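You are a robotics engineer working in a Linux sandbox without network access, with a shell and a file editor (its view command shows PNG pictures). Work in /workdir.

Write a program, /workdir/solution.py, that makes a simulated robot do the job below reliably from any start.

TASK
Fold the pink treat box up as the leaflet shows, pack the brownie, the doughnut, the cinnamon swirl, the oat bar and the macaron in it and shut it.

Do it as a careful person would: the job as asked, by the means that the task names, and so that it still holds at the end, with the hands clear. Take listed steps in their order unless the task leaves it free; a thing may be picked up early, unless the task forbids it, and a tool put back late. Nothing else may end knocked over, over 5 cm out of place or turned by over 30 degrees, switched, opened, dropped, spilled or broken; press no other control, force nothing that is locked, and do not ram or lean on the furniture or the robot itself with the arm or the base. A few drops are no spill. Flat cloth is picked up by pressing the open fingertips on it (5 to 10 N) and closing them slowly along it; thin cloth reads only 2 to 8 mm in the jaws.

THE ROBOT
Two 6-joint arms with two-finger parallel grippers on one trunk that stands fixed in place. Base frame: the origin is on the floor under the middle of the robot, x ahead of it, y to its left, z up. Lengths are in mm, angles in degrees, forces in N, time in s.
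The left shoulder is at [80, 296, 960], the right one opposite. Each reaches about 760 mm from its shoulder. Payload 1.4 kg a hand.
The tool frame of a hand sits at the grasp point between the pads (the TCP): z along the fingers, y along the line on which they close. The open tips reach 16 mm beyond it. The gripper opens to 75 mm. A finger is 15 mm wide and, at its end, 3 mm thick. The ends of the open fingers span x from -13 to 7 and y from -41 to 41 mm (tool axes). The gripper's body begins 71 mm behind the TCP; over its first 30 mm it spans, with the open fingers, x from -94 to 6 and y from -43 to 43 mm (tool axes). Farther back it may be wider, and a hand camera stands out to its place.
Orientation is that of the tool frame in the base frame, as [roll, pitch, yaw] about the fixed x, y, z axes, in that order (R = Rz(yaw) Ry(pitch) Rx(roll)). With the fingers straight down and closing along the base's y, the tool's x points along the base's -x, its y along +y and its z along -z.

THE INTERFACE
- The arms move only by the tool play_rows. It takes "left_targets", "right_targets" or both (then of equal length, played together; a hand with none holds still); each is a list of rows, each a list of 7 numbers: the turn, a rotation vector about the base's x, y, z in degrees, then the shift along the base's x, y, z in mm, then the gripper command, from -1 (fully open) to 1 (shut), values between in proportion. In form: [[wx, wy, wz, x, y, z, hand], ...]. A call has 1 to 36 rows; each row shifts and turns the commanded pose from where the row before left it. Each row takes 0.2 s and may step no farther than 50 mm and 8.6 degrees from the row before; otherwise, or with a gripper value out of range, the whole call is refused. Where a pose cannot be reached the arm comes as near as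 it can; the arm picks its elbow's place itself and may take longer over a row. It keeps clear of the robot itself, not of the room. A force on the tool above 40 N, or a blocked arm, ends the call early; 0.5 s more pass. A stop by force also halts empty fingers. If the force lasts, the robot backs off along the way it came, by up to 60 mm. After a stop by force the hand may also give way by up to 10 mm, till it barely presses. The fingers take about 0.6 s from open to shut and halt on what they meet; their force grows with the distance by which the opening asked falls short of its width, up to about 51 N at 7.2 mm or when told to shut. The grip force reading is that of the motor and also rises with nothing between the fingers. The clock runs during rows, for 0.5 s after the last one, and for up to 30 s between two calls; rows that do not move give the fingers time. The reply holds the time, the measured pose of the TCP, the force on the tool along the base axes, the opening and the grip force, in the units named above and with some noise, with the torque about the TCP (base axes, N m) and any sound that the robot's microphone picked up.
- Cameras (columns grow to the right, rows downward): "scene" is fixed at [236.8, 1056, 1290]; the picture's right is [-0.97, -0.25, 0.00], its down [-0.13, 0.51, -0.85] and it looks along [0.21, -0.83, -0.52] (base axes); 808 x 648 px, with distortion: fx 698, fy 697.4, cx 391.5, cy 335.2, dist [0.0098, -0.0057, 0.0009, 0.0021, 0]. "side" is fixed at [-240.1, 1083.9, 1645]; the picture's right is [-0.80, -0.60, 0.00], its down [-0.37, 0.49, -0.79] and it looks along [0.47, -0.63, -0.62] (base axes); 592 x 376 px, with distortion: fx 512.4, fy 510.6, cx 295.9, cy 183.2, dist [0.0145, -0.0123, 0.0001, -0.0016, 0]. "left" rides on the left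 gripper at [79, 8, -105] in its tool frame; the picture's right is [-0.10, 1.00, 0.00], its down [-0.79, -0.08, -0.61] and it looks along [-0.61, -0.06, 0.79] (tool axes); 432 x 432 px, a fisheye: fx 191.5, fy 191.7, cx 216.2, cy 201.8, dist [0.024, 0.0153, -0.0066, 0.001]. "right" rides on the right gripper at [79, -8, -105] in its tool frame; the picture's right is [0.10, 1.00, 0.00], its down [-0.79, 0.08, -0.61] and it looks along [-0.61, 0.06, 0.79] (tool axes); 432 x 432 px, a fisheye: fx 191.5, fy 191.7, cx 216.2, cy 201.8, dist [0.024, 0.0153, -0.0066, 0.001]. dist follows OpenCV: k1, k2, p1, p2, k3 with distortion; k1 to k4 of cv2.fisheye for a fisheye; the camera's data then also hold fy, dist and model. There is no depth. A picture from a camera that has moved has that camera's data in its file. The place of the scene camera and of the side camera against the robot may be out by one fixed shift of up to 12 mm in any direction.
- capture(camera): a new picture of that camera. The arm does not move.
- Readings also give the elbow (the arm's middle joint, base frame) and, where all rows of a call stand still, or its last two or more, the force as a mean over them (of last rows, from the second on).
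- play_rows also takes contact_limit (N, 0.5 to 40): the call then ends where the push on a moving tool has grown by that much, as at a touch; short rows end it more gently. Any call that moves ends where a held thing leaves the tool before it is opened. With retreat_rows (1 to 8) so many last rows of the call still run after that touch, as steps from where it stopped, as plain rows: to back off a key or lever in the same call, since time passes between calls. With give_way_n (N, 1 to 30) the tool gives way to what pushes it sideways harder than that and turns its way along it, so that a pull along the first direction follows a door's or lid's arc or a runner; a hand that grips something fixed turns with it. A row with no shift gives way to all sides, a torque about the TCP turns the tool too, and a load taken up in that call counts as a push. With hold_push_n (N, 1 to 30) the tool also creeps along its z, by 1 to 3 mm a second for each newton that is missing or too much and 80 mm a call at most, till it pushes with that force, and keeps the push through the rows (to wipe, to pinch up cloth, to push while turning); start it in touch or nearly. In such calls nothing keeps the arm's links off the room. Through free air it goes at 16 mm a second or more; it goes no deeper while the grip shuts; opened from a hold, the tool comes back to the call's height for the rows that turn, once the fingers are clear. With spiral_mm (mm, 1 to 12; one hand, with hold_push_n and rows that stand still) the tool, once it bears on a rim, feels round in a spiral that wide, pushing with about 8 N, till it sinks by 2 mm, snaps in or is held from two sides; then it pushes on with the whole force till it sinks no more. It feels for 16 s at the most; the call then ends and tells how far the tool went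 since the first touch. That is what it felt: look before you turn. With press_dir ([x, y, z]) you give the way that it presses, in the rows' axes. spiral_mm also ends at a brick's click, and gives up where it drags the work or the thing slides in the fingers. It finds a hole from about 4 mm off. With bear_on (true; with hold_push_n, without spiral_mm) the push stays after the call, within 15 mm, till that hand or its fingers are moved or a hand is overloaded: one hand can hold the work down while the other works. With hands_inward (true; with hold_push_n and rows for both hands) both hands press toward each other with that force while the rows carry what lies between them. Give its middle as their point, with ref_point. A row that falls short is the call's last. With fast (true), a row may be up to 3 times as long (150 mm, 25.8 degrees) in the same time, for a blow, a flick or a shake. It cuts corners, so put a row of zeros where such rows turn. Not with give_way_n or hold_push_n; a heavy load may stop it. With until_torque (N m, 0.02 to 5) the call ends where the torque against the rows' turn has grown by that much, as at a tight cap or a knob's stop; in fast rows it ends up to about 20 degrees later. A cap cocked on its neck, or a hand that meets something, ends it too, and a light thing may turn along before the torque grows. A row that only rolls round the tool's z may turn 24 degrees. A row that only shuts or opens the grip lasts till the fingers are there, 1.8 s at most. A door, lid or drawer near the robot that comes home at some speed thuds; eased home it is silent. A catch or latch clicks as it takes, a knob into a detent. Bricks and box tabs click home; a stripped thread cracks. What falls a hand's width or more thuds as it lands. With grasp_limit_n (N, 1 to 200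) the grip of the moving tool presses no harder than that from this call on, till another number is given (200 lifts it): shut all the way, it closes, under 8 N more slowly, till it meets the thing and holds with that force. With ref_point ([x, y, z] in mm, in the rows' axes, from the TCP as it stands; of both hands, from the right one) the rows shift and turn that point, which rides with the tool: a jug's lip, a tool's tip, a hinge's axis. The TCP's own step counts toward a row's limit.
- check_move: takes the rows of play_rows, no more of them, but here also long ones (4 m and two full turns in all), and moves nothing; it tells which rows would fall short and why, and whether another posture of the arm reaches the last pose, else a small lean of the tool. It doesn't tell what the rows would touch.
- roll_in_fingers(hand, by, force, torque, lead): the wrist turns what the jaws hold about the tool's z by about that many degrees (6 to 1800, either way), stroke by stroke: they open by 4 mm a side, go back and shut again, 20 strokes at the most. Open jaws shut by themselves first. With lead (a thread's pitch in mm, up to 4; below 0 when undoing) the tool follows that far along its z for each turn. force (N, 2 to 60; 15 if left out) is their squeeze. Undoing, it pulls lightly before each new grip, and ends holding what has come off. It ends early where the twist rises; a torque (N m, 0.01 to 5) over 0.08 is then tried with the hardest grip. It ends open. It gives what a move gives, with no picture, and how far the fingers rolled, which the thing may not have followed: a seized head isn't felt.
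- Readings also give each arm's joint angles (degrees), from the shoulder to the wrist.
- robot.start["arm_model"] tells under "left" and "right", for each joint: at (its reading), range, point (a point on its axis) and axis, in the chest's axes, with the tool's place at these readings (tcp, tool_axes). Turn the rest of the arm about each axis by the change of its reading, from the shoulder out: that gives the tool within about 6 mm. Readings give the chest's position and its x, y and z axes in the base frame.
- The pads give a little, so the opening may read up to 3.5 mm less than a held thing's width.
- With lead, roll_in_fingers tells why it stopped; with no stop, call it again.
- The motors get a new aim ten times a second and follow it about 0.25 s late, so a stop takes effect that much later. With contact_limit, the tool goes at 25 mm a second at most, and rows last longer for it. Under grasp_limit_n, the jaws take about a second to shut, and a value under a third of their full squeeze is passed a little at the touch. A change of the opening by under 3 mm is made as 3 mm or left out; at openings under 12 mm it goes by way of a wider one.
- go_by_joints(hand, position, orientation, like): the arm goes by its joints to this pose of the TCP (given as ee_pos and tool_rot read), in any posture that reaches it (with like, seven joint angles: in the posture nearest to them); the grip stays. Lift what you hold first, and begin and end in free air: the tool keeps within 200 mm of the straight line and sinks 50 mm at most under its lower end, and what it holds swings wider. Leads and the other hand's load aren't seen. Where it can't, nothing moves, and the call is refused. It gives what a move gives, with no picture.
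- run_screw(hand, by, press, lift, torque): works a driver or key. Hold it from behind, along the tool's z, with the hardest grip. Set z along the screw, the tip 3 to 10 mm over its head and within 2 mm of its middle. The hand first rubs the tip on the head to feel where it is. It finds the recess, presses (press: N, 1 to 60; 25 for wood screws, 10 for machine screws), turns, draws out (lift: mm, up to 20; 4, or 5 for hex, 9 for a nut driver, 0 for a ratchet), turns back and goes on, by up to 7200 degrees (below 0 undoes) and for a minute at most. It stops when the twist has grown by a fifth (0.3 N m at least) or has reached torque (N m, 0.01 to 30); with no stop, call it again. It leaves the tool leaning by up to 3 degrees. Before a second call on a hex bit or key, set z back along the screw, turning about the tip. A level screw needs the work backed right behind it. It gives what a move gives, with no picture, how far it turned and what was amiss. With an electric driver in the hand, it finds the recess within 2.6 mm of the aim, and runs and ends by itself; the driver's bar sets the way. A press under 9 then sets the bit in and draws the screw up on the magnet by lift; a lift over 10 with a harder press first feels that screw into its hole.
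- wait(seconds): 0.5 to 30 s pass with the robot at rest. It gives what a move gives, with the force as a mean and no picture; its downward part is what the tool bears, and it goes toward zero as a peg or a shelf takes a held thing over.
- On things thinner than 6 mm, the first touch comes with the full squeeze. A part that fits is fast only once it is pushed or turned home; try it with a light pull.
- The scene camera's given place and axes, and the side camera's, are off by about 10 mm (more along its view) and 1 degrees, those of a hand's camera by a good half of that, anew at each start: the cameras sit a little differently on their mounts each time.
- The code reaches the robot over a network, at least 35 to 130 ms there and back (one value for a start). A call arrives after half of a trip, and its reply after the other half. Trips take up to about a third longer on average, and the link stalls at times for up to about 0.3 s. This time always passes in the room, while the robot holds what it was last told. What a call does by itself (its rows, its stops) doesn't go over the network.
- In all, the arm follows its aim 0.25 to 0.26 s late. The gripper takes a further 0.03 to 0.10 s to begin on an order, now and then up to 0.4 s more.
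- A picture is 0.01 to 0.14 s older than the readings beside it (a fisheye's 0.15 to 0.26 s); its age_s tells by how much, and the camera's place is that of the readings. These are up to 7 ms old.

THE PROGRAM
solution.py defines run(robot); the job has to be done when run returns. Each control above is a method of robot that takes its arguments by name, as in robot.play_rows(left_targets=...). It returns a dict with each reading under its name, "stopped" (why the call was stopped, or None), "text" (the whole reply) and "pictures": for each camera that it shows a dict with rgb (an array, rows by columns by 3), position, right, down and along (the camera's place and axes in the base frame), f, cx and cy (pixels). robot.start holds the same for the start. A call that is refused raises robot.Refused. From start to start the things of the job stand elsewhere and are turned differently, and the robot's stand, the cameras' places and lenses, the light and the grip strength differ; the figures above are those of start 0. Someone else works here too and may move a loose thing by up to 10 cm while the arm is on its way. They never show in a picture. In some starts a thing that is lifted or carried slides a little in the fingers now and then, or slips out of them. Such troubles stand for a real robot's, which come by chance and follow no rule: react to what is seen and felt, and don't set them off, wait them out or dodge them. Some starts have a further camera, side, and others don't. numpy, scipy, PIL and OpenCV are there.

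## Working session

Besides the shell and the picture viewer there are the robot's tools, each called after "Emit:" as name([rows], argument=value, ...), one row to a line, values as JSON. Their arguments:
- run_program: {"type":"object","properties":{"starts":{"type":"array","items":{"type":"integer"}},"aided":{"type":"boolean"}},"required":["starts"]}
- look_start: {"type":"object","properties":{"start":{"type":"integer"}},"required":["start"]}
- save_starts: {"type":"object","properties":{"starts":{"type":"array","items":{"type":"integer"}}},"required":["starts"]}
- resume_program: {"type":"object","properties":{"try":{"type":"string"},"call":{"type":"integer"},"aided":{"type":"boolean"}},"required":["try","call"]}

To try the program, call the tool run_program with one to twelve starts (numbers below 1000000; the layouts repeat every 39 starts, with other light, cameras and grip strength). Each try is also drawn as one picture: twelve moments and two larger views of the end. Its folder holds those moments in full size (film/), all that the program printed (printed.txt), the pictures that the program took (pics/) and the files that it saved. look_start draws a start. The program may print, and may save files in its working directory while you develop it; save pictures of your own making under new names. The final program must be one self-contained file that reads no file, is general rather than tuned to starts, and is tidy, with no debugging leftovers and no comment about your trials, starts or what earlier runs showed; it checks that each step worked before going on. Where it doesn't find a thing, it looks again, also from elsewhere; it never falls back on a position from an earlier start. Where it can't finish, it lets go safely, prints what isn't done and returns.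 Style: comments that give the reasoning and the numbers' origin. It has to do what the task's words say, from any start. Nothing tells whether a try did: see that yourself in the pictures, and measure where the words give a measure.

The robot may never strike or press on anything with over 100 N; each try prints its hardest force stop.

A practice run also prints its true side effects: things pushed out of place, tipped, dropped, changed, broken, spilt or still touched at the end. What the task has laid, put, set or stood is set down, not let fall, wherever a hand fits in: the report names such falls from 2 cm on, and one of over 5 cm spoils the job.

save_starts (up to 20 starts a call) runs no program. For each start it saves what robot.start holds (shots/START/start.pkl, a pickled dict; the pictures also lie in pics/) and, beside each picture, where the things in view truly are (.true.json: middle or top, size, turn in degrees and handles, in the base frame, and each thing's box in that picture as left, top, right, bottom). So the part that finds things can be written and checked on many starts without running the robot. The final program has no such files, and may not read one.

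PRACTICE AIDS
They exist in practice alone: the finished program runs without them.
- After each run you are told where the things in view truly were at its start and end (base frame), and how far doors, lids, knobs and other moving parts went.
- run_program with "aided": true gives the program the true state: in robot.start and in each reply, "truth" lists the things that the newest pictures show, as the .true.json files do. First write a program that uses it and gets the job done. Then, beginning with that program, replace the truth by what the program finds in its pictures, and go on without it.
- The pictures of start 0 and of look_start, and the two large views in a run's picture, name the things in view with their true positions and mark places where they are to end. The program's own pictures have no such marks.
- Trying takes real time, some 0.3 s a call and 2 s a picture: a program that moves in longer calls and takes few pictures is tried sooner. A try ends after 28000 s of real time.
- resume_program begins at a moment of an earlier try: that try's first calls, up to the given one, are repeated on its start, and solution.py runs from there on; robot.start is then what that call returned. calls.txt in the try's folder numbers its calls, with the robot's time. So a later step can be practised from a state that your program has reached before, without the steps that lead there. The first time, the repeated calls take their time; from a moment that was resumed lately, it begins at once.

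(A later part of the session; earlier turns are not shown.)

View /workdir/out/m0.png

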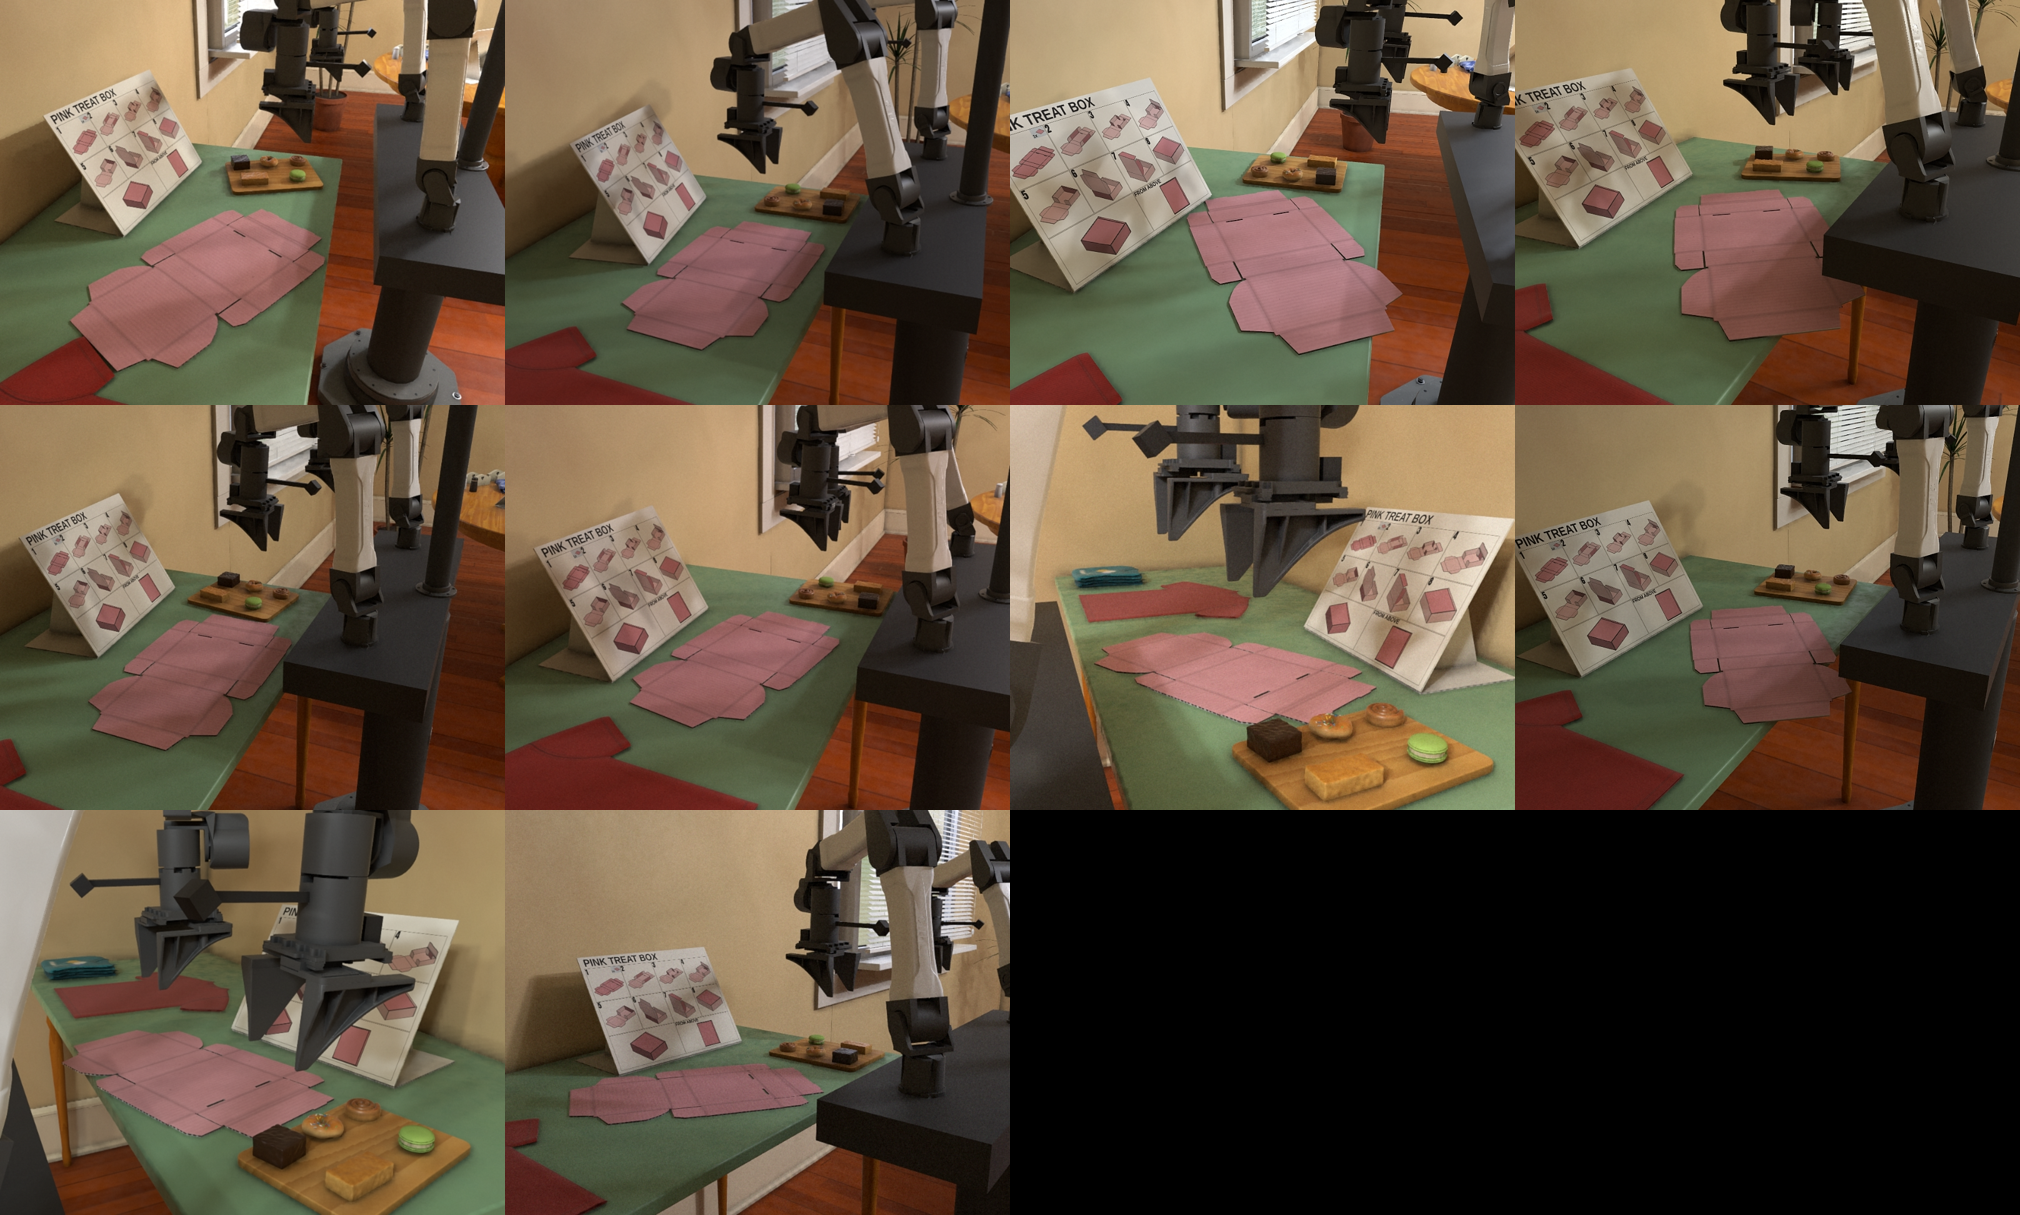

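```bash
cd /workdir && python3 -c "
from PIL import Image
im=Image.new('RGB',(6*336,5*270))
for i in range(30):
    im.paste(Image.open(f'shots/{10+i}/pics/000_scene.png').resize((336,270)),((i%6)*336,(i//6)*270))
im.save(f'out/m1.png')
import json,glob,numpy as np
seen={}
for s in range(39):
  th={}
  for f in glob.glob(f'shots/{s}/pics/*.true.json'):
    for t in json.load(open(f))['things']: th[t['name']]=t
  b=th['pink treat box']; a=np.radians(b['yaw']); R=np.array([[np.cos(a),np.sin(a),0],[-np.sin(a),np.cos(a),0],[0,0,1]]); c=np.array(b['centre'])
  for n,t in th.items():
    for k in ['centre','pivot','handles','top']:
      if k in t and n.startswith('pink'):
        seen.setdefault((n,k),[]).append(R@(np.array(t[k]).reshape(-1)[:3]-c))
    if n in('box leaflet','serving board','pink treat box lid','pink treat box left lid wing'): print(s,t, R@(np.array(t['centre'])-c))
for k,v in seen.items(): print(k,np.mean(v,0).round(1),np.std(v,0).round(1),len(v))
"
```

```text
2 {'name': 'pink treat box left lid wing', 'centre': [301.0, 301.0, 741.0], 'handles': [[280.0, 302.0, 741.0]], 'moves': 'turns', 'axis': [-0.56, 0.83, 0.0], 'pivot': [320.0, 310.0, 741.0], 'now': 0.0, 'shut_open': [90.0, 0.0], 'box': [292, 81, 364, 153]} [-112.85651552  210.01287319    0.        ]
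2 {'name': 'pink treat box lid', 'centre': [396.0, 361.0, 741.0], 'moves': 'turns', 'axis': [0.83, 0.56, 0.0], 'pivot': [438.0, 300.0, 741.0], 'now': -0.0, 'shut_open': [90.0, 0.0], 'box': [292, 92, 381, 209]} [ -0.54637192 206.63180171   0.        ]
2 {'name': 'serving board', 'centre': [520.0, -134.0, 746.0], 'size': [190.0, 250.0, 12.0], 'yaw': -89.0, 'tilt': 0, 'foot_top_z': [740.0, 752.0], 'box': [82, 180, 180, 260]} [-174.54620014 -273.08171674    5.        ]
3 {'name': 'serving board', 'centre': [459.0, -109.0, 746.0], 'size': [190.0, 250.0, 12.0], 'yaw': 111.0, 'tilt': 0, 'foot_top_z': [740.0, 752.0], 'box': [51, 111, 161, 236]} [-155.16982762 -338.84852751    5.        ]
4 {'name': 'serving board', 'centre': [440.0, -31.0, 746.0], 'size': [190.0, 250.0, 12.0], 'yaw': 81.0, 'tilt': 0, 'foot_top_z': [740.0, 752.0], 'box': [86, 132, 183, 230]} [  55. -306.    5.]
5 {'name': 'serving board', 'centre': [340.0, -157.0, 746.0], 'size': [190.0, 250.0, 12.0], 'yaw': -90.0, 'tilt': 0, 'foot_top_z': [740.0, 752.0], 'box': [40, 83, 156, 201]} [ -30.92922995 -383.19235735    5.        ]
6 {'name': 'serving board', 'centre': [465.0, -80.0, 746.0], 'size': [190.0, 250.0, 12.0], 'yaw': -83.0, 'tilt': 0, 'foot_top_z': [740.0, 752.0], 'box': [84, 142, 185, 233]} [-136.38386915 -291.89799629    5.        ]
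6 {'name': 'pink treat box left lid wing', 'centre': [259.0, 379.0, 741.0], 'handles': [[239.0, 383.0, 741.0]], 'moves': 'turns', 'axis': [-0.45, 0.89, 0.0], 'pivot': [279.0, 385.0, 741.0], 'now': 0.0, 'shut_open': [90.0, 0.0], 'box': [291, 61, 358, 124]} [-111.54957375  210.59604126    0.        ]
7 {'name': 'pink treat box left lid wing', 'centre': [199.0, 365.0, 741.0], 'handles': [[178.0, 365.0, 741.0]], 'moves': 'turns', 'axis': [-0.61, 0.79, 0.0], 'pivot': [217.0, 375.0, 741.0], 'now': 0.0, 'shut_open': [90.0, 0.0], 'box': [274, 50, 343, 116]} [-111.27917043  210.03558325    0.        ]
7 {'name': 'pink treat box lid', 'centre': [290.0, 431.0, 741.0], 'moves': 'turns', 'axis': [0.79, 0.61, 0.0], 'pivot': [335.0, 372.0, 741.0], 'now': -0.0, 'shut_open': [90.0, 0.0], 'box': [274, 55, 371, 174]} [  1.06346552 206.01909873   0.        ]
8 {'name': 'serving board', 'centre': [534.0, -69.0, 746.0], 'size': [190.0, 250.0, 12.0], 'yaw': -74.0, 'tilt': 0, 'foot_top_z': [740.0, 752.0], 'box': [68, 158, 178, 254]} [ -33.35856071 -313.01151165    5.        ]
8 {'name': 'pink treat box left lid wing', 'centre': [298.0, 404.0, 741.0], 'handles': [[278.0, 411.0, 741.0]], 'moves': 'turns', 'axis': [-0.31, 0.95, 0.0], 'pivot': [318.0, 407.0, 741.0], 'now': 0.0, 'shut_open': [90.0, 0.0], 'box': [298, 56, 373, 123]} [-111.64286021  209.76623123    0.        ]
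9 {'name': 'serving board', 'centre': [485.0, -134.0, 746.0], 'size': [190.0, 250.0, 12.0], 'yaw': -89.0, 'tilt': 0, 'foot_top_z': [740.0, 752.0], 'box': [78, 157, 164, 245]} [ 175.03173857 -314.47876       5.        ]
10 {'name': 'serving board', 'centre': [493.0, -245.0, 746.0], 'size': [190.0, 250.0, 12.0], 'yaw': -91.0, 'tilt': 0, 'foot_top_z': [740.0, 752.0], 'box': [53, 183, 133, 260]} [  32.88589731 -361.17380547    5.        ]
10 {'name': 'pink treat box left lid wing', 'centre': [308.0, 314.0, 741.0], 'handles': [[290.0, 326.0, 741.0]], 'moves': 'turns', 'axis': [-0.07, 1.0, 0.0], 'pivot': [328.0, 312.0, 741.0], 'now': 0.0, 'shut_open': [90.0, 0.0], 'box': [310, 112, 369, 153]} [-112.66958316  209.36944627    0.        ]
11 {'name': 'serving board', 'centre': [410.0, -124.0, 746.0], 'size': [190.0, 250.0, 12.0], 'yaw': -86.0, 'tilt': 0, 'foot_top_z': [740.0, 752.0], 'box': [60, 112, 162, 218]} [  76.83091553 -336.87239486    5.        ]
12 {'name': 'serving board', 'centre': [369.0, -208.0, 746.0], 'size': [190.0, 250.0, 12.0], 'yaw': 87.0, 'tilt': 0, 'foot_top_z': [740.0, 752.0], 'box': [61, 109, 160, 210]} [ -80.06310672 -341.7834094     5.        ]
13 {'name': 'serving board', 'centre': [327.0, -91.0, 746.0], 'size': [190.0, 250.0, 12.0], 'yaw': -96.0, 'tilt': 0, 'foot_top_z': [740.0, 752.0], 'box': [56, 83, 169, 203]} [  51.00036934 -300.20653279    5.        ]
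14 {'name': 'serving board', 'centre': [345.0, -99.0, 746.0], 'size': [190.0, 250.0, 12.0], 'yaw': 77.0, 'tilt': 0, 'foot_top_z': [740.0, 752.0], 'box': [66, 78, 169, 197]} [  57.45171213 -358.49309725    5.        ]
14 {'name': 'box leaflet', 'centre': [621.0, 137.0, 873.0], 'size': [420.0, 193.0, 265.0], 'yaw': -88.0, 'tilt': 0, 'foot_top_z': [740.0, 1005.0], 'box': [173, 191, 345, 325]} [297.92084728 -86.37805716 132.        ]
15 {'name': 'pink treat box left lid wing', 'centre': [186.0, 447.0, 741.0], 'handles': [[166.0, 447.0, 741.0]], 'moves': 'turns', 'axis': [-0.59, 0.81, 0.0], 'pivot': [205.0, 456.0, 741.0], 'now': 0.0, 'shut_open': [90.0, 0.0], 'box': [278, 30, 361, 103]} [-113.98455806  208.89356267    0.        ]
15 {'name': 'pink treat box lid', 'centre': [279.0, 511.0, 741.0], 'moves': 'turns', 'axis': [0.81, 0.59, 0.0], 'pivot': [323.0, 451.0, 741.0], 'now': -0.0, 'shut_open': [90.0, 0.0], 'box': [278, 34, 384, 167]} [ -1.12772143 206.00662185   0.        ]
18 {'name': 'pink treat box left lid wing', 'centre': [296.0, 401.0, 741.0], 'handles': [[275.0, 402.0, 741.0]], 'moves': 'turns', 'axis': [-0.55, 0.83, 0.0], 'pivot': [315.0, 409.0, 741.0], 'now': 0.0, 'shut_open': [90.0, 0.0], 'box': [293, 55, 375, 135]} [-113.73793774  208.5993325     0.        ]
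18 {'name': 'pink treat box lid', 'centre': [392.0, 460.0, 741.0], 'moves': 'turns', 'axis': [0.83, 0.55, 0.0], 'pivot': [433.0, 398.0, 741.0], 'now': -0.0, 'shut_open': [90.0, 0.0], 'box': [294, 68, 385, 195]} [ -1.09186016 205.79554864   0.        ]
19 {'name': 'pink treat box left lid wing', 'centre': [286.0, 423.0, 741.0], 'handles': [[266.0, 429.0, 741.0]], 'moves': 'turns', 'axis': [-0.33, 0.94, 0.0], 'pivot': [306.0, 426.0, 741.0], 'now': 0.0, 'shut_open': [90.0, 0.0], 'box': [301, 65, 373, 127]} [-113.04927786  209.2029177     0.        ]
20 {'name': 'serving board', 'centre': [507.0, -131.0, 746.0], 'size': [190.0, 250.0, 12.0], 'yaw': -84.0, 'tilt': 0, 'foot_top_z': [740.0, 752.0], 'box': [66, 166, 174, 253]} [ 191.77904393 -283.87461723    5.        ]
21 {'name': 'serving board', 'centre': [490.0, -180.0, 746.0], 'size': [190.0, 250.0, 12.0], 'yaw': -87.0, 'tilt': 0, 'foot_top_z': [740.0, 752.0], 'box': [59, 143, 169, 241]} [  16.40975105 -301.24528224    5.        ]
21 {'name': 'pink treat box left lid wing', 'centre': [301.0, 311.0, 741.0], 'handles': [[282.0, 322.0, 741.0]], 'moves': 'turns', 'axis': [-0.12, 0.99, 0.0], 'pivot': [321.0, 311.0, 741.0], 'now': 0.0, 'shut_open': [90.0, 0.0], 'box': [304, 59, 380, 119]} [-111.343624    209.12818412    0.        ]
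22 {'name': 'serving board', 'centre': [449.0, -185.0, 746.0], 'size': [190.0, 250.0, 12.0], 'yaw': -87.0, 'tilt': 0, 'foot_top_z': [740.0, 752.0], 'box': [72, 163, 174, 256]} [  26.54940686 -351.00303274    5.        ]
23 {'name': 'serving board', 'centre': [396.0, -181.0, 746.0], 'size': [190.0, 250.0, 12.0], 'yaw': -83.0, 'tilt': 0, 'foot_top_z': [740.0, 752.0], 'box': [63, 114, 171, 223]} [ 134.87925141 -288.25611449    5.        ]
25 {'name': 'serving board', 'centre': [341.0, -180.0, 746.0], 'size': [190.0, 250.0, 12.0], 'yaw': -84.0, 'tilt': 0, 'foot_top_z': [740.0, 752.0], 'box': [17, 75, 147, 221]} [ -57.29559658 -320.96450678    5.        ]
26 {'name': 'serving board', 'centre': [456.0, -200.0, 746.0], 'size': [190.0, 250.0, 12.0], 'yaw': -93.0, 'tilt': 0, 'foot_top_z': [740.0, 752.0], 'box': [41, 142, 136, 247]} [ 143.16681044 -319.94415823    5.        ]
27 {'name': 'serving board', 'centre': [327.0, -142.0, 746.0], 'size': [190.0, 250.0, 12.0], 'yaw': -97.0, 'tilt': 0, 'foot_top_z': [740.0, 752.0], 'box': [28, 70, 153, 204]} [ 1.84612037e-01 -3.13312888e+02  5.00000000e+00]
28 {'name': 'serving board', 'centre': [515.0, -217.0, 746.0], 'size': [190.0, 250.0, 12.0], 'yaw': 115.0, 'tilt': 0, 'foot_top_z': [740.0, 752.0], 'box': [44, 155, 134, 246]} [ 232.37951446 -258.11772752    5.        ]
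29 {'name': 'serving board', 'centre': [457.0, -140.0, 746.0], 'size': [190.0, 250.0, 12.0], 'yaw': -94.0, 'tilt': 0, 'foot_top_z': [740.0, 752.0], 'box': [59, 153, 147, 250]} [  16.42734245 -309.30752079    5.        ]
31 {'name': 'serving board', 'centre': [529.0, -182.0, 746.0], 'size': [190.0, 250.0, 12.0], 'yaw': -95.0, 'tilt': 0, 'foot_top_z': [740.0, 752.0], 'box': [97, 182, 180, 249]} [  37.99172392 -348.89773418    5.        ]
31 {'name': 'pink treat box left lid wing', 'centre': [283.0, 342.0, 741.0], 'handles': [[265.0, 352.0, 741.0]], 'moves': 'turns', 'axis': [-0.18, 0.98, 0.0], 'pivot': [304.0, 343.0, 741.0], 'now': 0.0, 'shut_open': [90.0, 0.0], 'box': [316, 93, 376, 141]} [-113.27933822  209.85898011    0.        ]
33 {'name': 'serving board', 'centre': [313.0, -106.0, 746.0], 'size': [190.0, 250.0, 12.0], 'yaw': -80.0, 'tilt': 0, 'foot_top_z': [740.0, 752.0], 'box': [36, 58, 175, 209]} [-133.14934306 -370.53508935    5.        ]
36 {'name': 'serving board', 'centre': [492.0, -180.0, 746.0], 'size': [190.0, 250.0, 12.0], 'yaw': -87.0, 'tilt': 0, 'foot_top_z': [740.0, 752.0], 'box': [49, 172, 136, 263]} [ -53.62196315 -348.46618927    5.        ]
36 {'name': 'pink treat box left lid wing', 'centre': [318.0, 353.0, 741.0], 'handles': [[299.0, 362.0, 741.0]], 'moves': 'turns', 'axis': [-0.21, 0.98, 0.0], 'pivot': [338.0, 354.0, 741.0], 'now': 0.0, 'shut_open': [90.0, 0.0], 'box': [294, 80, 362, 138]} [-113.00271447  209.06311612    0.        ]
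38 {'name': 'serving board', 'centre': [431.0, -251.0, 746.0], 'size': [190.0, 250.0, 12.0], 'yaw': -101.0, 'tilt': 0, 'foot_top_z': [740.0, 752.0], 'box': [45, 139, 136, 233]} [ -84.61196227 -331.24887297    5.        ]
38 {'name': 'pink treat box left lid wing', 'centre': [384.0, 288.0, 741.0], 'handles': [[367.0, 300.0, 741.0]], 'moves': 'turns', 'axis': [-0.04, 1.0, 0.0], 'pivot': [405.0, 286.0, 741.0], 'now': 0.0, 'shut_open': [90.0, 0.0], 'box': [300, 115, 363, 158]} [-112.77250242  209.06305914    0.        ]
('pink treat box', 'centre') [0. 0. 0.] [0. 0. 0.] 39
('pink treat box inside', 'top') [0.1 1.7 2. ] [0.4 0.5 0. ] 39
('pink treat box inner wall', 'centre') [   0.3 -165.2    0. ] [0.8 0.4 0. ] 38
('pink treat box inner wall', 'pivot') [   0.3 -139.     0. ] [0.7 0.4 0. ] 38
('pink treat box inner wall', 'handles') [   0.2 -183.4    0. ] [0.8 0.3 0. ] 38
('pink treat box wall top', 'centre') [   0.3 -135.8    0. ] [0.6 0.4 0. ] 39
('pink treat box wall top', 'pivot') [   0.2 -132.2    0. ] [0.6 0.3 0. ] 39
('pink treat box front wall', 'centre') [   0.2 -105.9    0. ] [0.6 0.4 0. ] 39
('pink treat box front wall', 'pivot') [  0.1 -79.2   0. ] [0.6 0.4 0. ] 39
('pink treat box left front ear', 'centre') [-122.9 -105.3    0. ] [0.6 0.7 0. ] 39
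('pink treat box left front ear', 'pivot') [-123.6  -76.     0. ] [0.5 0.8 0. ] 39
('pink treat box left front ear', 'handles') [-112.2 -127.9    0. ] [0.5 0.6 0. ] 39
('pink treat box right front ear', 'centre') [ 123.3 -105.     0. ] [0.5 0.5 0. ] 26
('pink treat box right front ear', 'pivot') [124.  -75.5   0. ] [0.5 0.7 0. ] 26
('pink treat box right front ear', 'handles') [ 119.1 -127.6    0. ] [0.5 0.5 0. ] 26
('pink treat box left side', 'centre') [-123.1   -0.3    0. ] [0.3 0.7 0. ] 39
('pink treat box left side', 'pivot') [-96.4  -0.2   0. ] [0.5 0.6 0. ] 39
('pink treat box right side', 'centre') [123.3   0.    0. ] [0.4 0.6 0. ] 19
('pink treat box right side', 'pivot') [96.6 -0.1  0. ] [0.4 0.6 0. ] 19
('pink treat box back wall', 'centre') [-1.000e-01  1.058e+02  0.000e+00] [0.7 0.4 0. ] 36
('pink treat box back wall', 'pivot') [-0.1 79.   0. ] [0.6 0.4 0. ] 36
('pink treat box left back ear', 'centre') [-123.   104.7    0. ] [0.7 0.7 0. ] 34
('pink treat box left back ear', 'pivot') [-123.7   75.4    0. ] [0.6 0.7 0. ] 34
('pink treat box left back ear', 'handles') [-112.6  127.4    0. ] [0.7 0.6 0. ] 34
('pink treat box left lid wing', 'centre') [-112.6  209.5    0. ] [0.9 0.6 0. ] 12
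('pink treat box left lid wing', 'pivot') [-92.3 206.2   0. ] [0.9 0.7 0. ] 12
('pink treat box left lid wing', 'handles') [-129.3  222.1    0. ] [0.9 0.8 0. ] 12
('pink treat box lid', 'centre') [ -0.4 206.1   0. ] [0.9 0.3 0. ] 4
('pink treat box lid', 'pivot') [ -0.2 131.9   0. ] [0.4 0.4 0. ] 4
```

View /workdir/out/m1.png

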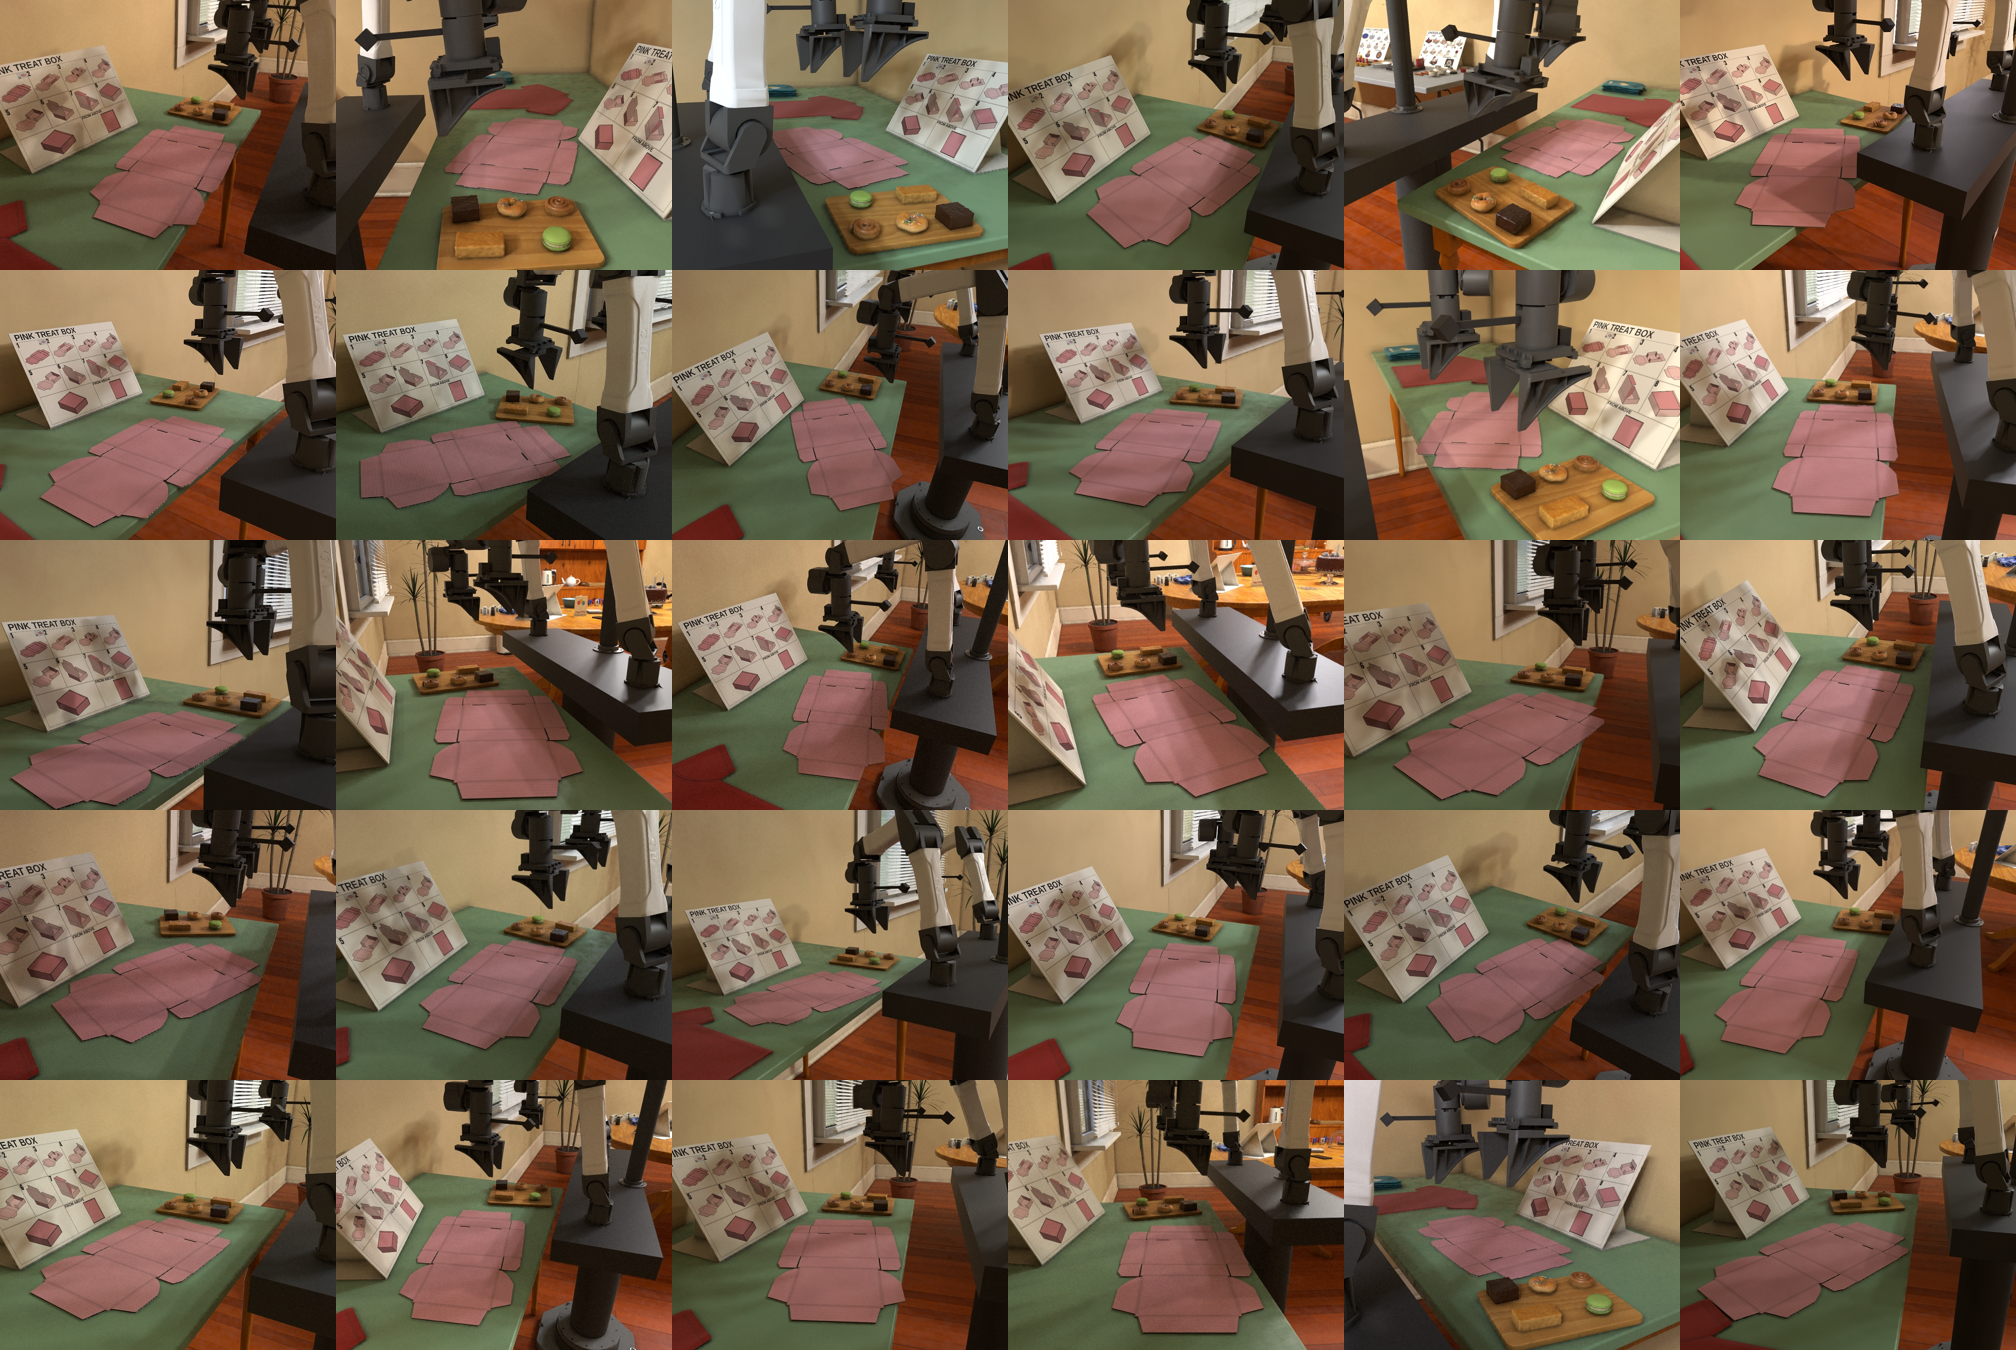

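```bash
cd /workdir && python3 -c "
from PIL import Image
a=Image.open('shots/34/pics/000_scene.png').crop((0,100,360,460)).resize((1000,1000),Image.LANCZOS)
b=Image.open('shots/22/pics/000_scene.png').crop((0,130,360,490)).resize((1000,1000),Image.LANCZOS)
im=Image.new('RGB',(2000,1000)); im.paste(a,(0,0)); im.paste(b,(1000,0)); im.save('out/l.png')
"
```

```text
(no output)
```

View /workdir/out/l.png

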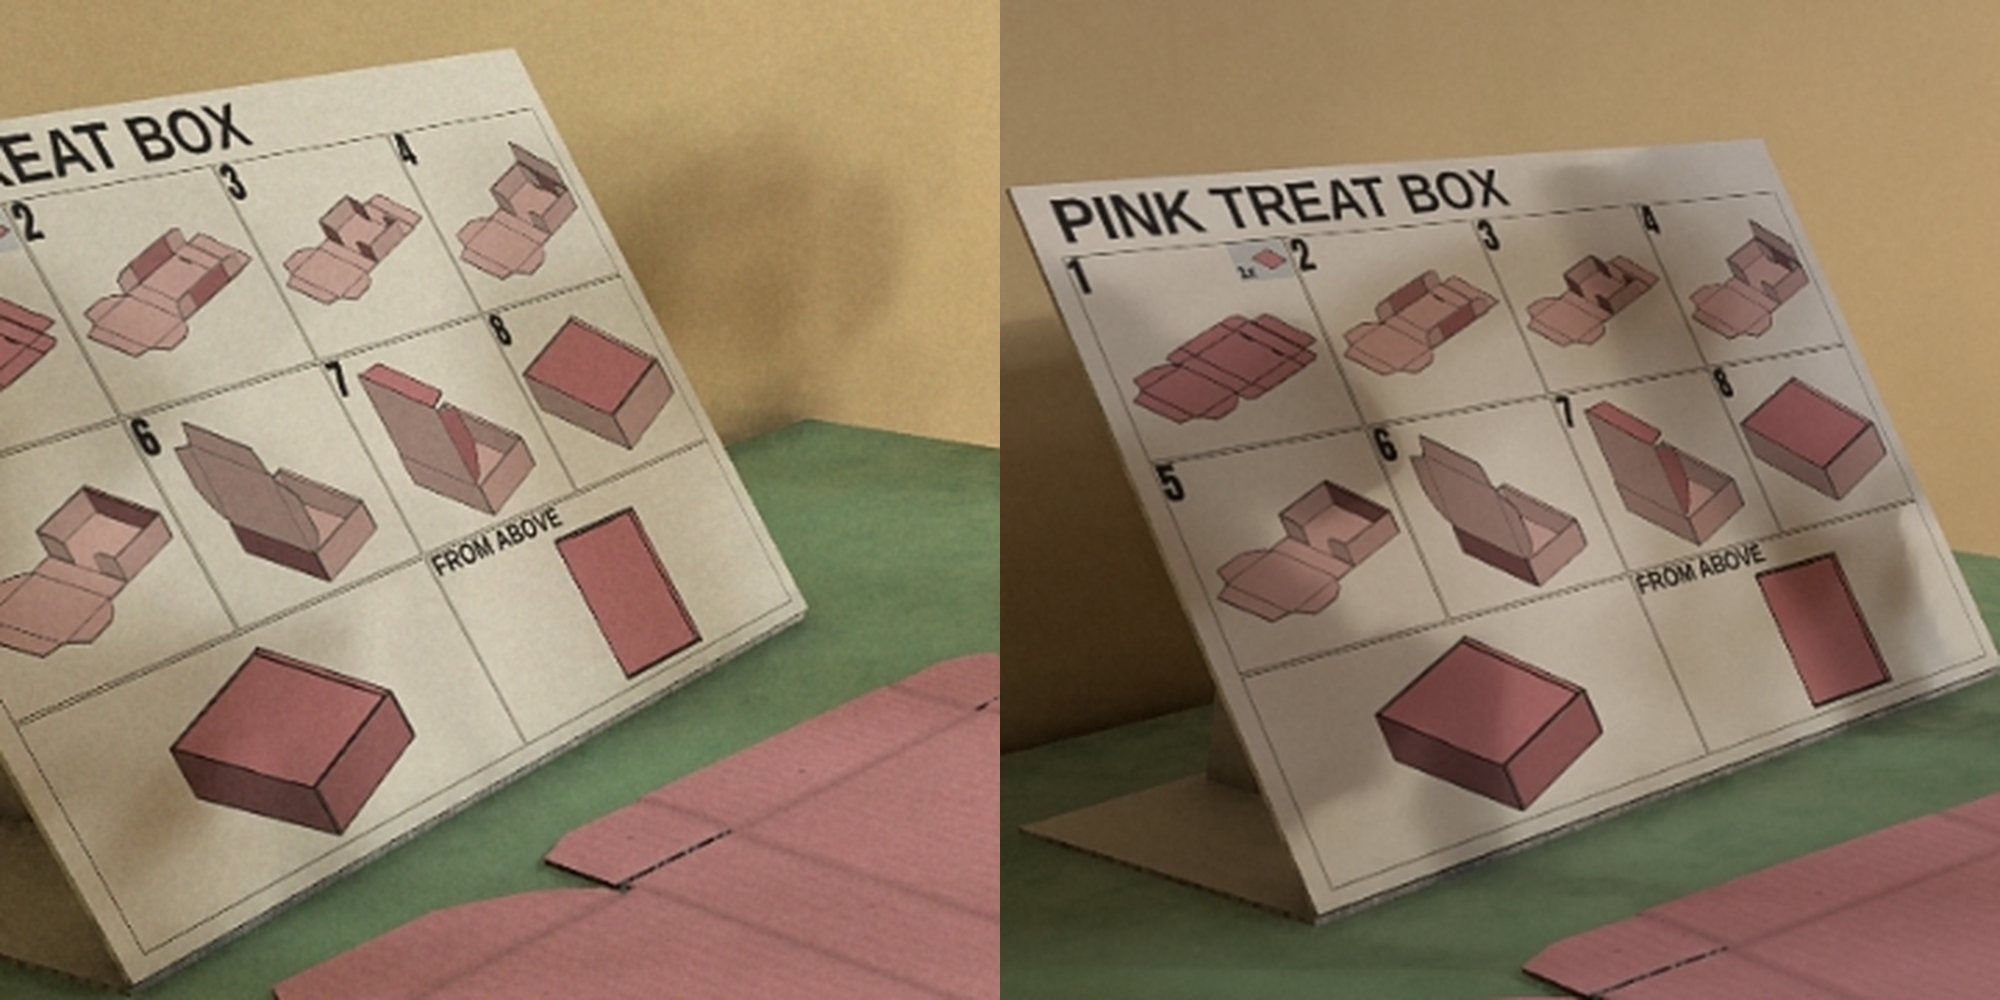

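```bash
cd /workdir && cat > solution.py <<'E'
import numpy as np, time, pickle, os
from scipy.spatial.transform import Rotation as Rot
def run(robot):
    print(os.getcwd(), os.listdir('.'))
    print([a for a in dir(robot) if not a.startswith('_')])
    s=robot.start
    print(s.keys())
    print(s.get('truth'))
    t=time.time()
    r=robot.play_rows(left_targets=[[0,0,0,20,0,-10,-1]]*8)
    print(time.time()-t, r.keys(), list(r['pictures']), r['text'])
    print(r.get('truth'))
    t=time.time()
    r=robot.capture(camera='left')
    print(time.time()-t, r.keys(), list(r['pictures']), r['text'])
    print([x['name'] for x in r.get('truth')])
    r=robot.play_rows(left_targets=[[0,0,0,0,25,0,1]]*8)
    r=robot.capture(camera='left')
    print(r.get('truth'))
    r=robot.check_move(left_targets=[[0,-60,0,0,0,0,1],[0,120,0,0,0,0,1]])
    print(r)
    r=robot.wait(seconds=1)
    print(r['text'])
    r=robot.capture(camera='scene')
E
```

```text
(no output)
```

Emit:
run_program(starts=[1], aided=true)

```text
start 1: the program ran to its end; ended at 6 s after 7 calls; force stops 0; side effects: none; picture: runs/003_start1/film.png
truly, at the start (base frame, mm): pink treat box middle [395.0, 230.0, 741.0], turned -2.0 degrees; brownie middle [275.0, -77.0, 766.0], turned -86.0 degrees; pink treat box inside top [395.0, 232.0, 743.0], turned -2.0 degrees; doughnut middle [359.0, -76.0, 763.0], turned -90.0 degrees; cinnamon swirl middle [445.0, -76.0, 763.0], turned -50.0 degrees; oat bar middle [299.0, -180.0, 763.0], turned -3.0 degrees; macaron middle [419.0, -179.0, 764.0], turned -90.0 degrees; pink treat box front wall middle [391.0, 124.0, 741.0], turned to -0.0 degrees (shut 90.0, open 0.0); pink treat box wall top middle [390.0, 95.0, 741.0], turned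 to -0.0 degrees (shut 90.0, open 0.0); pink treat box left front ear middle [268.0, 130.0, 741.0], turned to -0.0 degrees (shut 90.0, open 0.0); pink treat box left side middle [272.0, 235.0, 741.0], turned to 0.0 degrees (shut 90.0, open 0.0); pink treat box inner wall middle [389.0, 65.0, 741.0], turned to -0.0 degrees (shut 90.0, open 0.0); pink treat box right front ear middle [514.0, 120.0, 741.0], turned to -0.0 degrees (shut 90.0, open 0.0); pink treat box right side middle [518.0, 225.0, 741.0], turned to 0.0 degrees (shut 90.0, open 0.0); pink treat box back wall middle [400.0, 336.0, 741.0], turned to -0.0 degrees (shut 90.0, open 0.0); pink treat box left back ear middle [277.0, 340.0, 741.0], turned to 0.0 degrees (shut 90.0, open 0.0)
truly, at the end (base frame, mm): pink treat box middle [395.0, 230.0, 741.0], turned -2.0 degrees; brownie middle [275.0, -77.0, 766.0], turned -86.0 degrees; pink treat box inside top [395.0, 232.0, 743.0], turned -2.0 degrees; doughnut middle [359.0, -76.0, 763.0], turned -90.0 degrees; cinnamon swirl middle [445.0, -76.0, 763.0], turned -50.0 degrees; oat bar middle [299.0, -180.0, 763.0], turned -3.0 degrees; macaron middle [419.0, -179.0, 764.0], turned -90.0 degrees; pink treat box right back ear middle [523.0, 330.0, 741.0], turned to 0.0 degrees (shut 90.0, open 0.0); pink treat box right lid wing middle [516.0, 435.0, 741.0], turned to 0.0 degrees (shut 90.0, open 0.0); pink treat box back wall middle [400.0, 336.0, 741.0], turned to -0.0 degrees (shut 90.0, open 0.0); pink treat box lid middle [404.0, 436.0, 741.0], turned to 0.0 degrees (shut 90.0, open 0.0); pink treat box right side middle [518.0, 225.0, 741.0], turned to 0.0 degrees (shut 90.0, open 0.0); pink treat box lid flap middle [408.0, 532.0, 741.0], turned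 to 0.0 degrees (shut 90.0, open 0.0); pink treat box left lid wing middle [292.0, 444.0, 741.0], turned to 0.0 degrees (shut 90.0, open 0.0); pink treat box left back ear middle [277.0, 340.0, 741.0], turned to 0.0 degrees (shut 90.0, open 0.0); pink treat box right front ear middle [514.0, 120.0, 741.0], turned to -0.0 degrees (shut 90.0, open 0.0)
truly, parts that move: pink treat box front wall turns from 90 (shut) to 0 (open) degrees: -0 at the start, -0 to -0 on the way, -0 at the end; pink treat box wall top turns from 90 (shut) to 0 (open) degrees: -0 at the start, -0 to -0 on the way, -0 at the end; pink treat box left front ear turns from 90 (shut) to 0 (open) degrees: -0 at the start, -0 to -0 on the way, -0 at the end; pink treat box left side turns from 90 (shut) to 0 (open) degrees: 0 at the start, 0 to 0 on the way, 0 at the end; pink treat box inner wall turns from 90 (shut) to 0 (open) degrees: -0 at the start, -0 to -0 on the way, -0 at the end; pink treat box right front ear turns from 90 (shut) to 0 (open) degrees: -0 at the start, -0 to -0 on the way, -0 at the end; pink treat box right side turns from 90 (shut) to 0 (open) degrees: 0 at the start, 0 to 0 on the way, 0 at the end; pink treat box back wall turns from 90 (shut) to 0 (open) degrees: -0 at the start, -0 to -0 on the way, -0 at the end
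0], 'now': 0.0, 'shut_open': [90.0, 0.0]}, {'name': 'pink treat box right lid wing', 'centre': [516.0, 435.0, 741.0], 'handles': [[533.0, 447.0, 741.0]], 'moves': 'turns', 'axis': [-0.04, -1.0, 0.0], 'pivot': [496.0, 433.0, 741.0], 'now': 0.0, 'shut_open': [90.0, 0.0]}, {'name': 'pink treat box back wall', 'centre': [400.0, 336.0, 741.0], 'moves': 'turns', 'axis': [1.0, -0.04, 0.0], 'pivot': [399.0, 309.0, 741.0], 'now': -0.0, 'shut_open': [90.0, 0.0]}, {'name': 'pink treat box lid', 'centre': [404.0, 436.0, 741.0], 'moves': 'turns', 'axis': [1.0, -0.04, 0.0], 'pivot': [401.0, 362.0, 741.0], 'now': 0.0, 'shut_open': [90.0, 0.0]}, {'name': 'pink treat box right side', 'centre': [518.0, 225.0, 741.0], 'moves': 'turns', 'axis': [-0.04, -1.0, 0.0], 'pivot': [492.0, 226.0, 741.0], 'now': 0.0, 'shut_open': [90.0, 0.0]}, {'name': 'pink treat box lid flap', 'centre': [408.0, 532.0, 741.0], 'handles': [[408.0, 547.0, 741.0]], 'moves': 'turns', 'axis': [1.0, -0.04, 0.0], 'pivot': [407.0, 510.0, 741.0], 'now': 0.0, 'shut_open': [90.0, 0.0]}, {'name': 'pink treat box left lid wing', 'centre': [292.0, 444.0, 741.0], 'handles': [[276.0, 457.0, 741.0]], 'moves': 'turns', 'axis': [0.04, 1.0, 0.0], 'pivot': [312.0, 440.0, 741.0], 'now': 0.0, 'shut_open': [90.0, 0.0]}, {'name': 'pink treat box left back ear', 'centre': [277.0, 340.0, 741.0], 'handles': [[288.0, 362.0, 741.0]], 'moves': 'turns', 'axis': [1.0, -0.04, 0.0], 'pivot': [275.0, 311.0, 741.0], 'now': 0.0, 'shut_open': [90.0, 0.0]}, {'name': 'pink treat box right front ear', 'centre': [514.0, 120.0, 741.0], 'handles': [[509.0, 98.0, 741.0]], 'moves': 'turns', 'axis': [-1.0, 0.04, 0.0], 'pivot': [516.0, 149.0, 741.0], 'now': -0.0, 'shut_open': [90.0, 0.0]}], 'pictures': {}}
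time: 6.3
left_ee_pos: [511.7, 369.8, 876.3]
left_tool_rot: [179.5, 0.8, -179.8]
left_ft_force: [-3.3, 0.0, -0.5]
left_mean force: [-3.85, -0.43, -0.37]
left_ft_torque: [0.05, 0.0, 0.04]
left_finger_gap: 0.0
left_gripper_force: 44.4
left_joint angles: [-7.9, 58.6, 0.0, 40.6, 79.8, 90.4, -7.7]
left_elbow: [303.0, 334.2, 1098.0]
right_ee_pos: [265.7, -453.2, 1018.3]
right_tool_rot: [-179.7, 0.1, 179.7]
right_ft_force: [-0.1, -0.5, -0.3]
right_mean force: [0.32, -0.25, 0.08]
right_ft_torque: [0.0, 0.03, 0.0]
right_finger_gap: 75.0
right_gripper_force: 0.0
right_joint angles: [-31.4, 4.9, 0.0, 90.8, 84.1, 90.2, -31.2]
right_elbow: [96.0, -322.0, 1223.1]
chest position: [0.1, -0.0, 960.0]
chest axes: [[1.0, 0.0, 0.0], [0.0, 1.0, 0.0], [0.0, 0.0, 1.0]]
```

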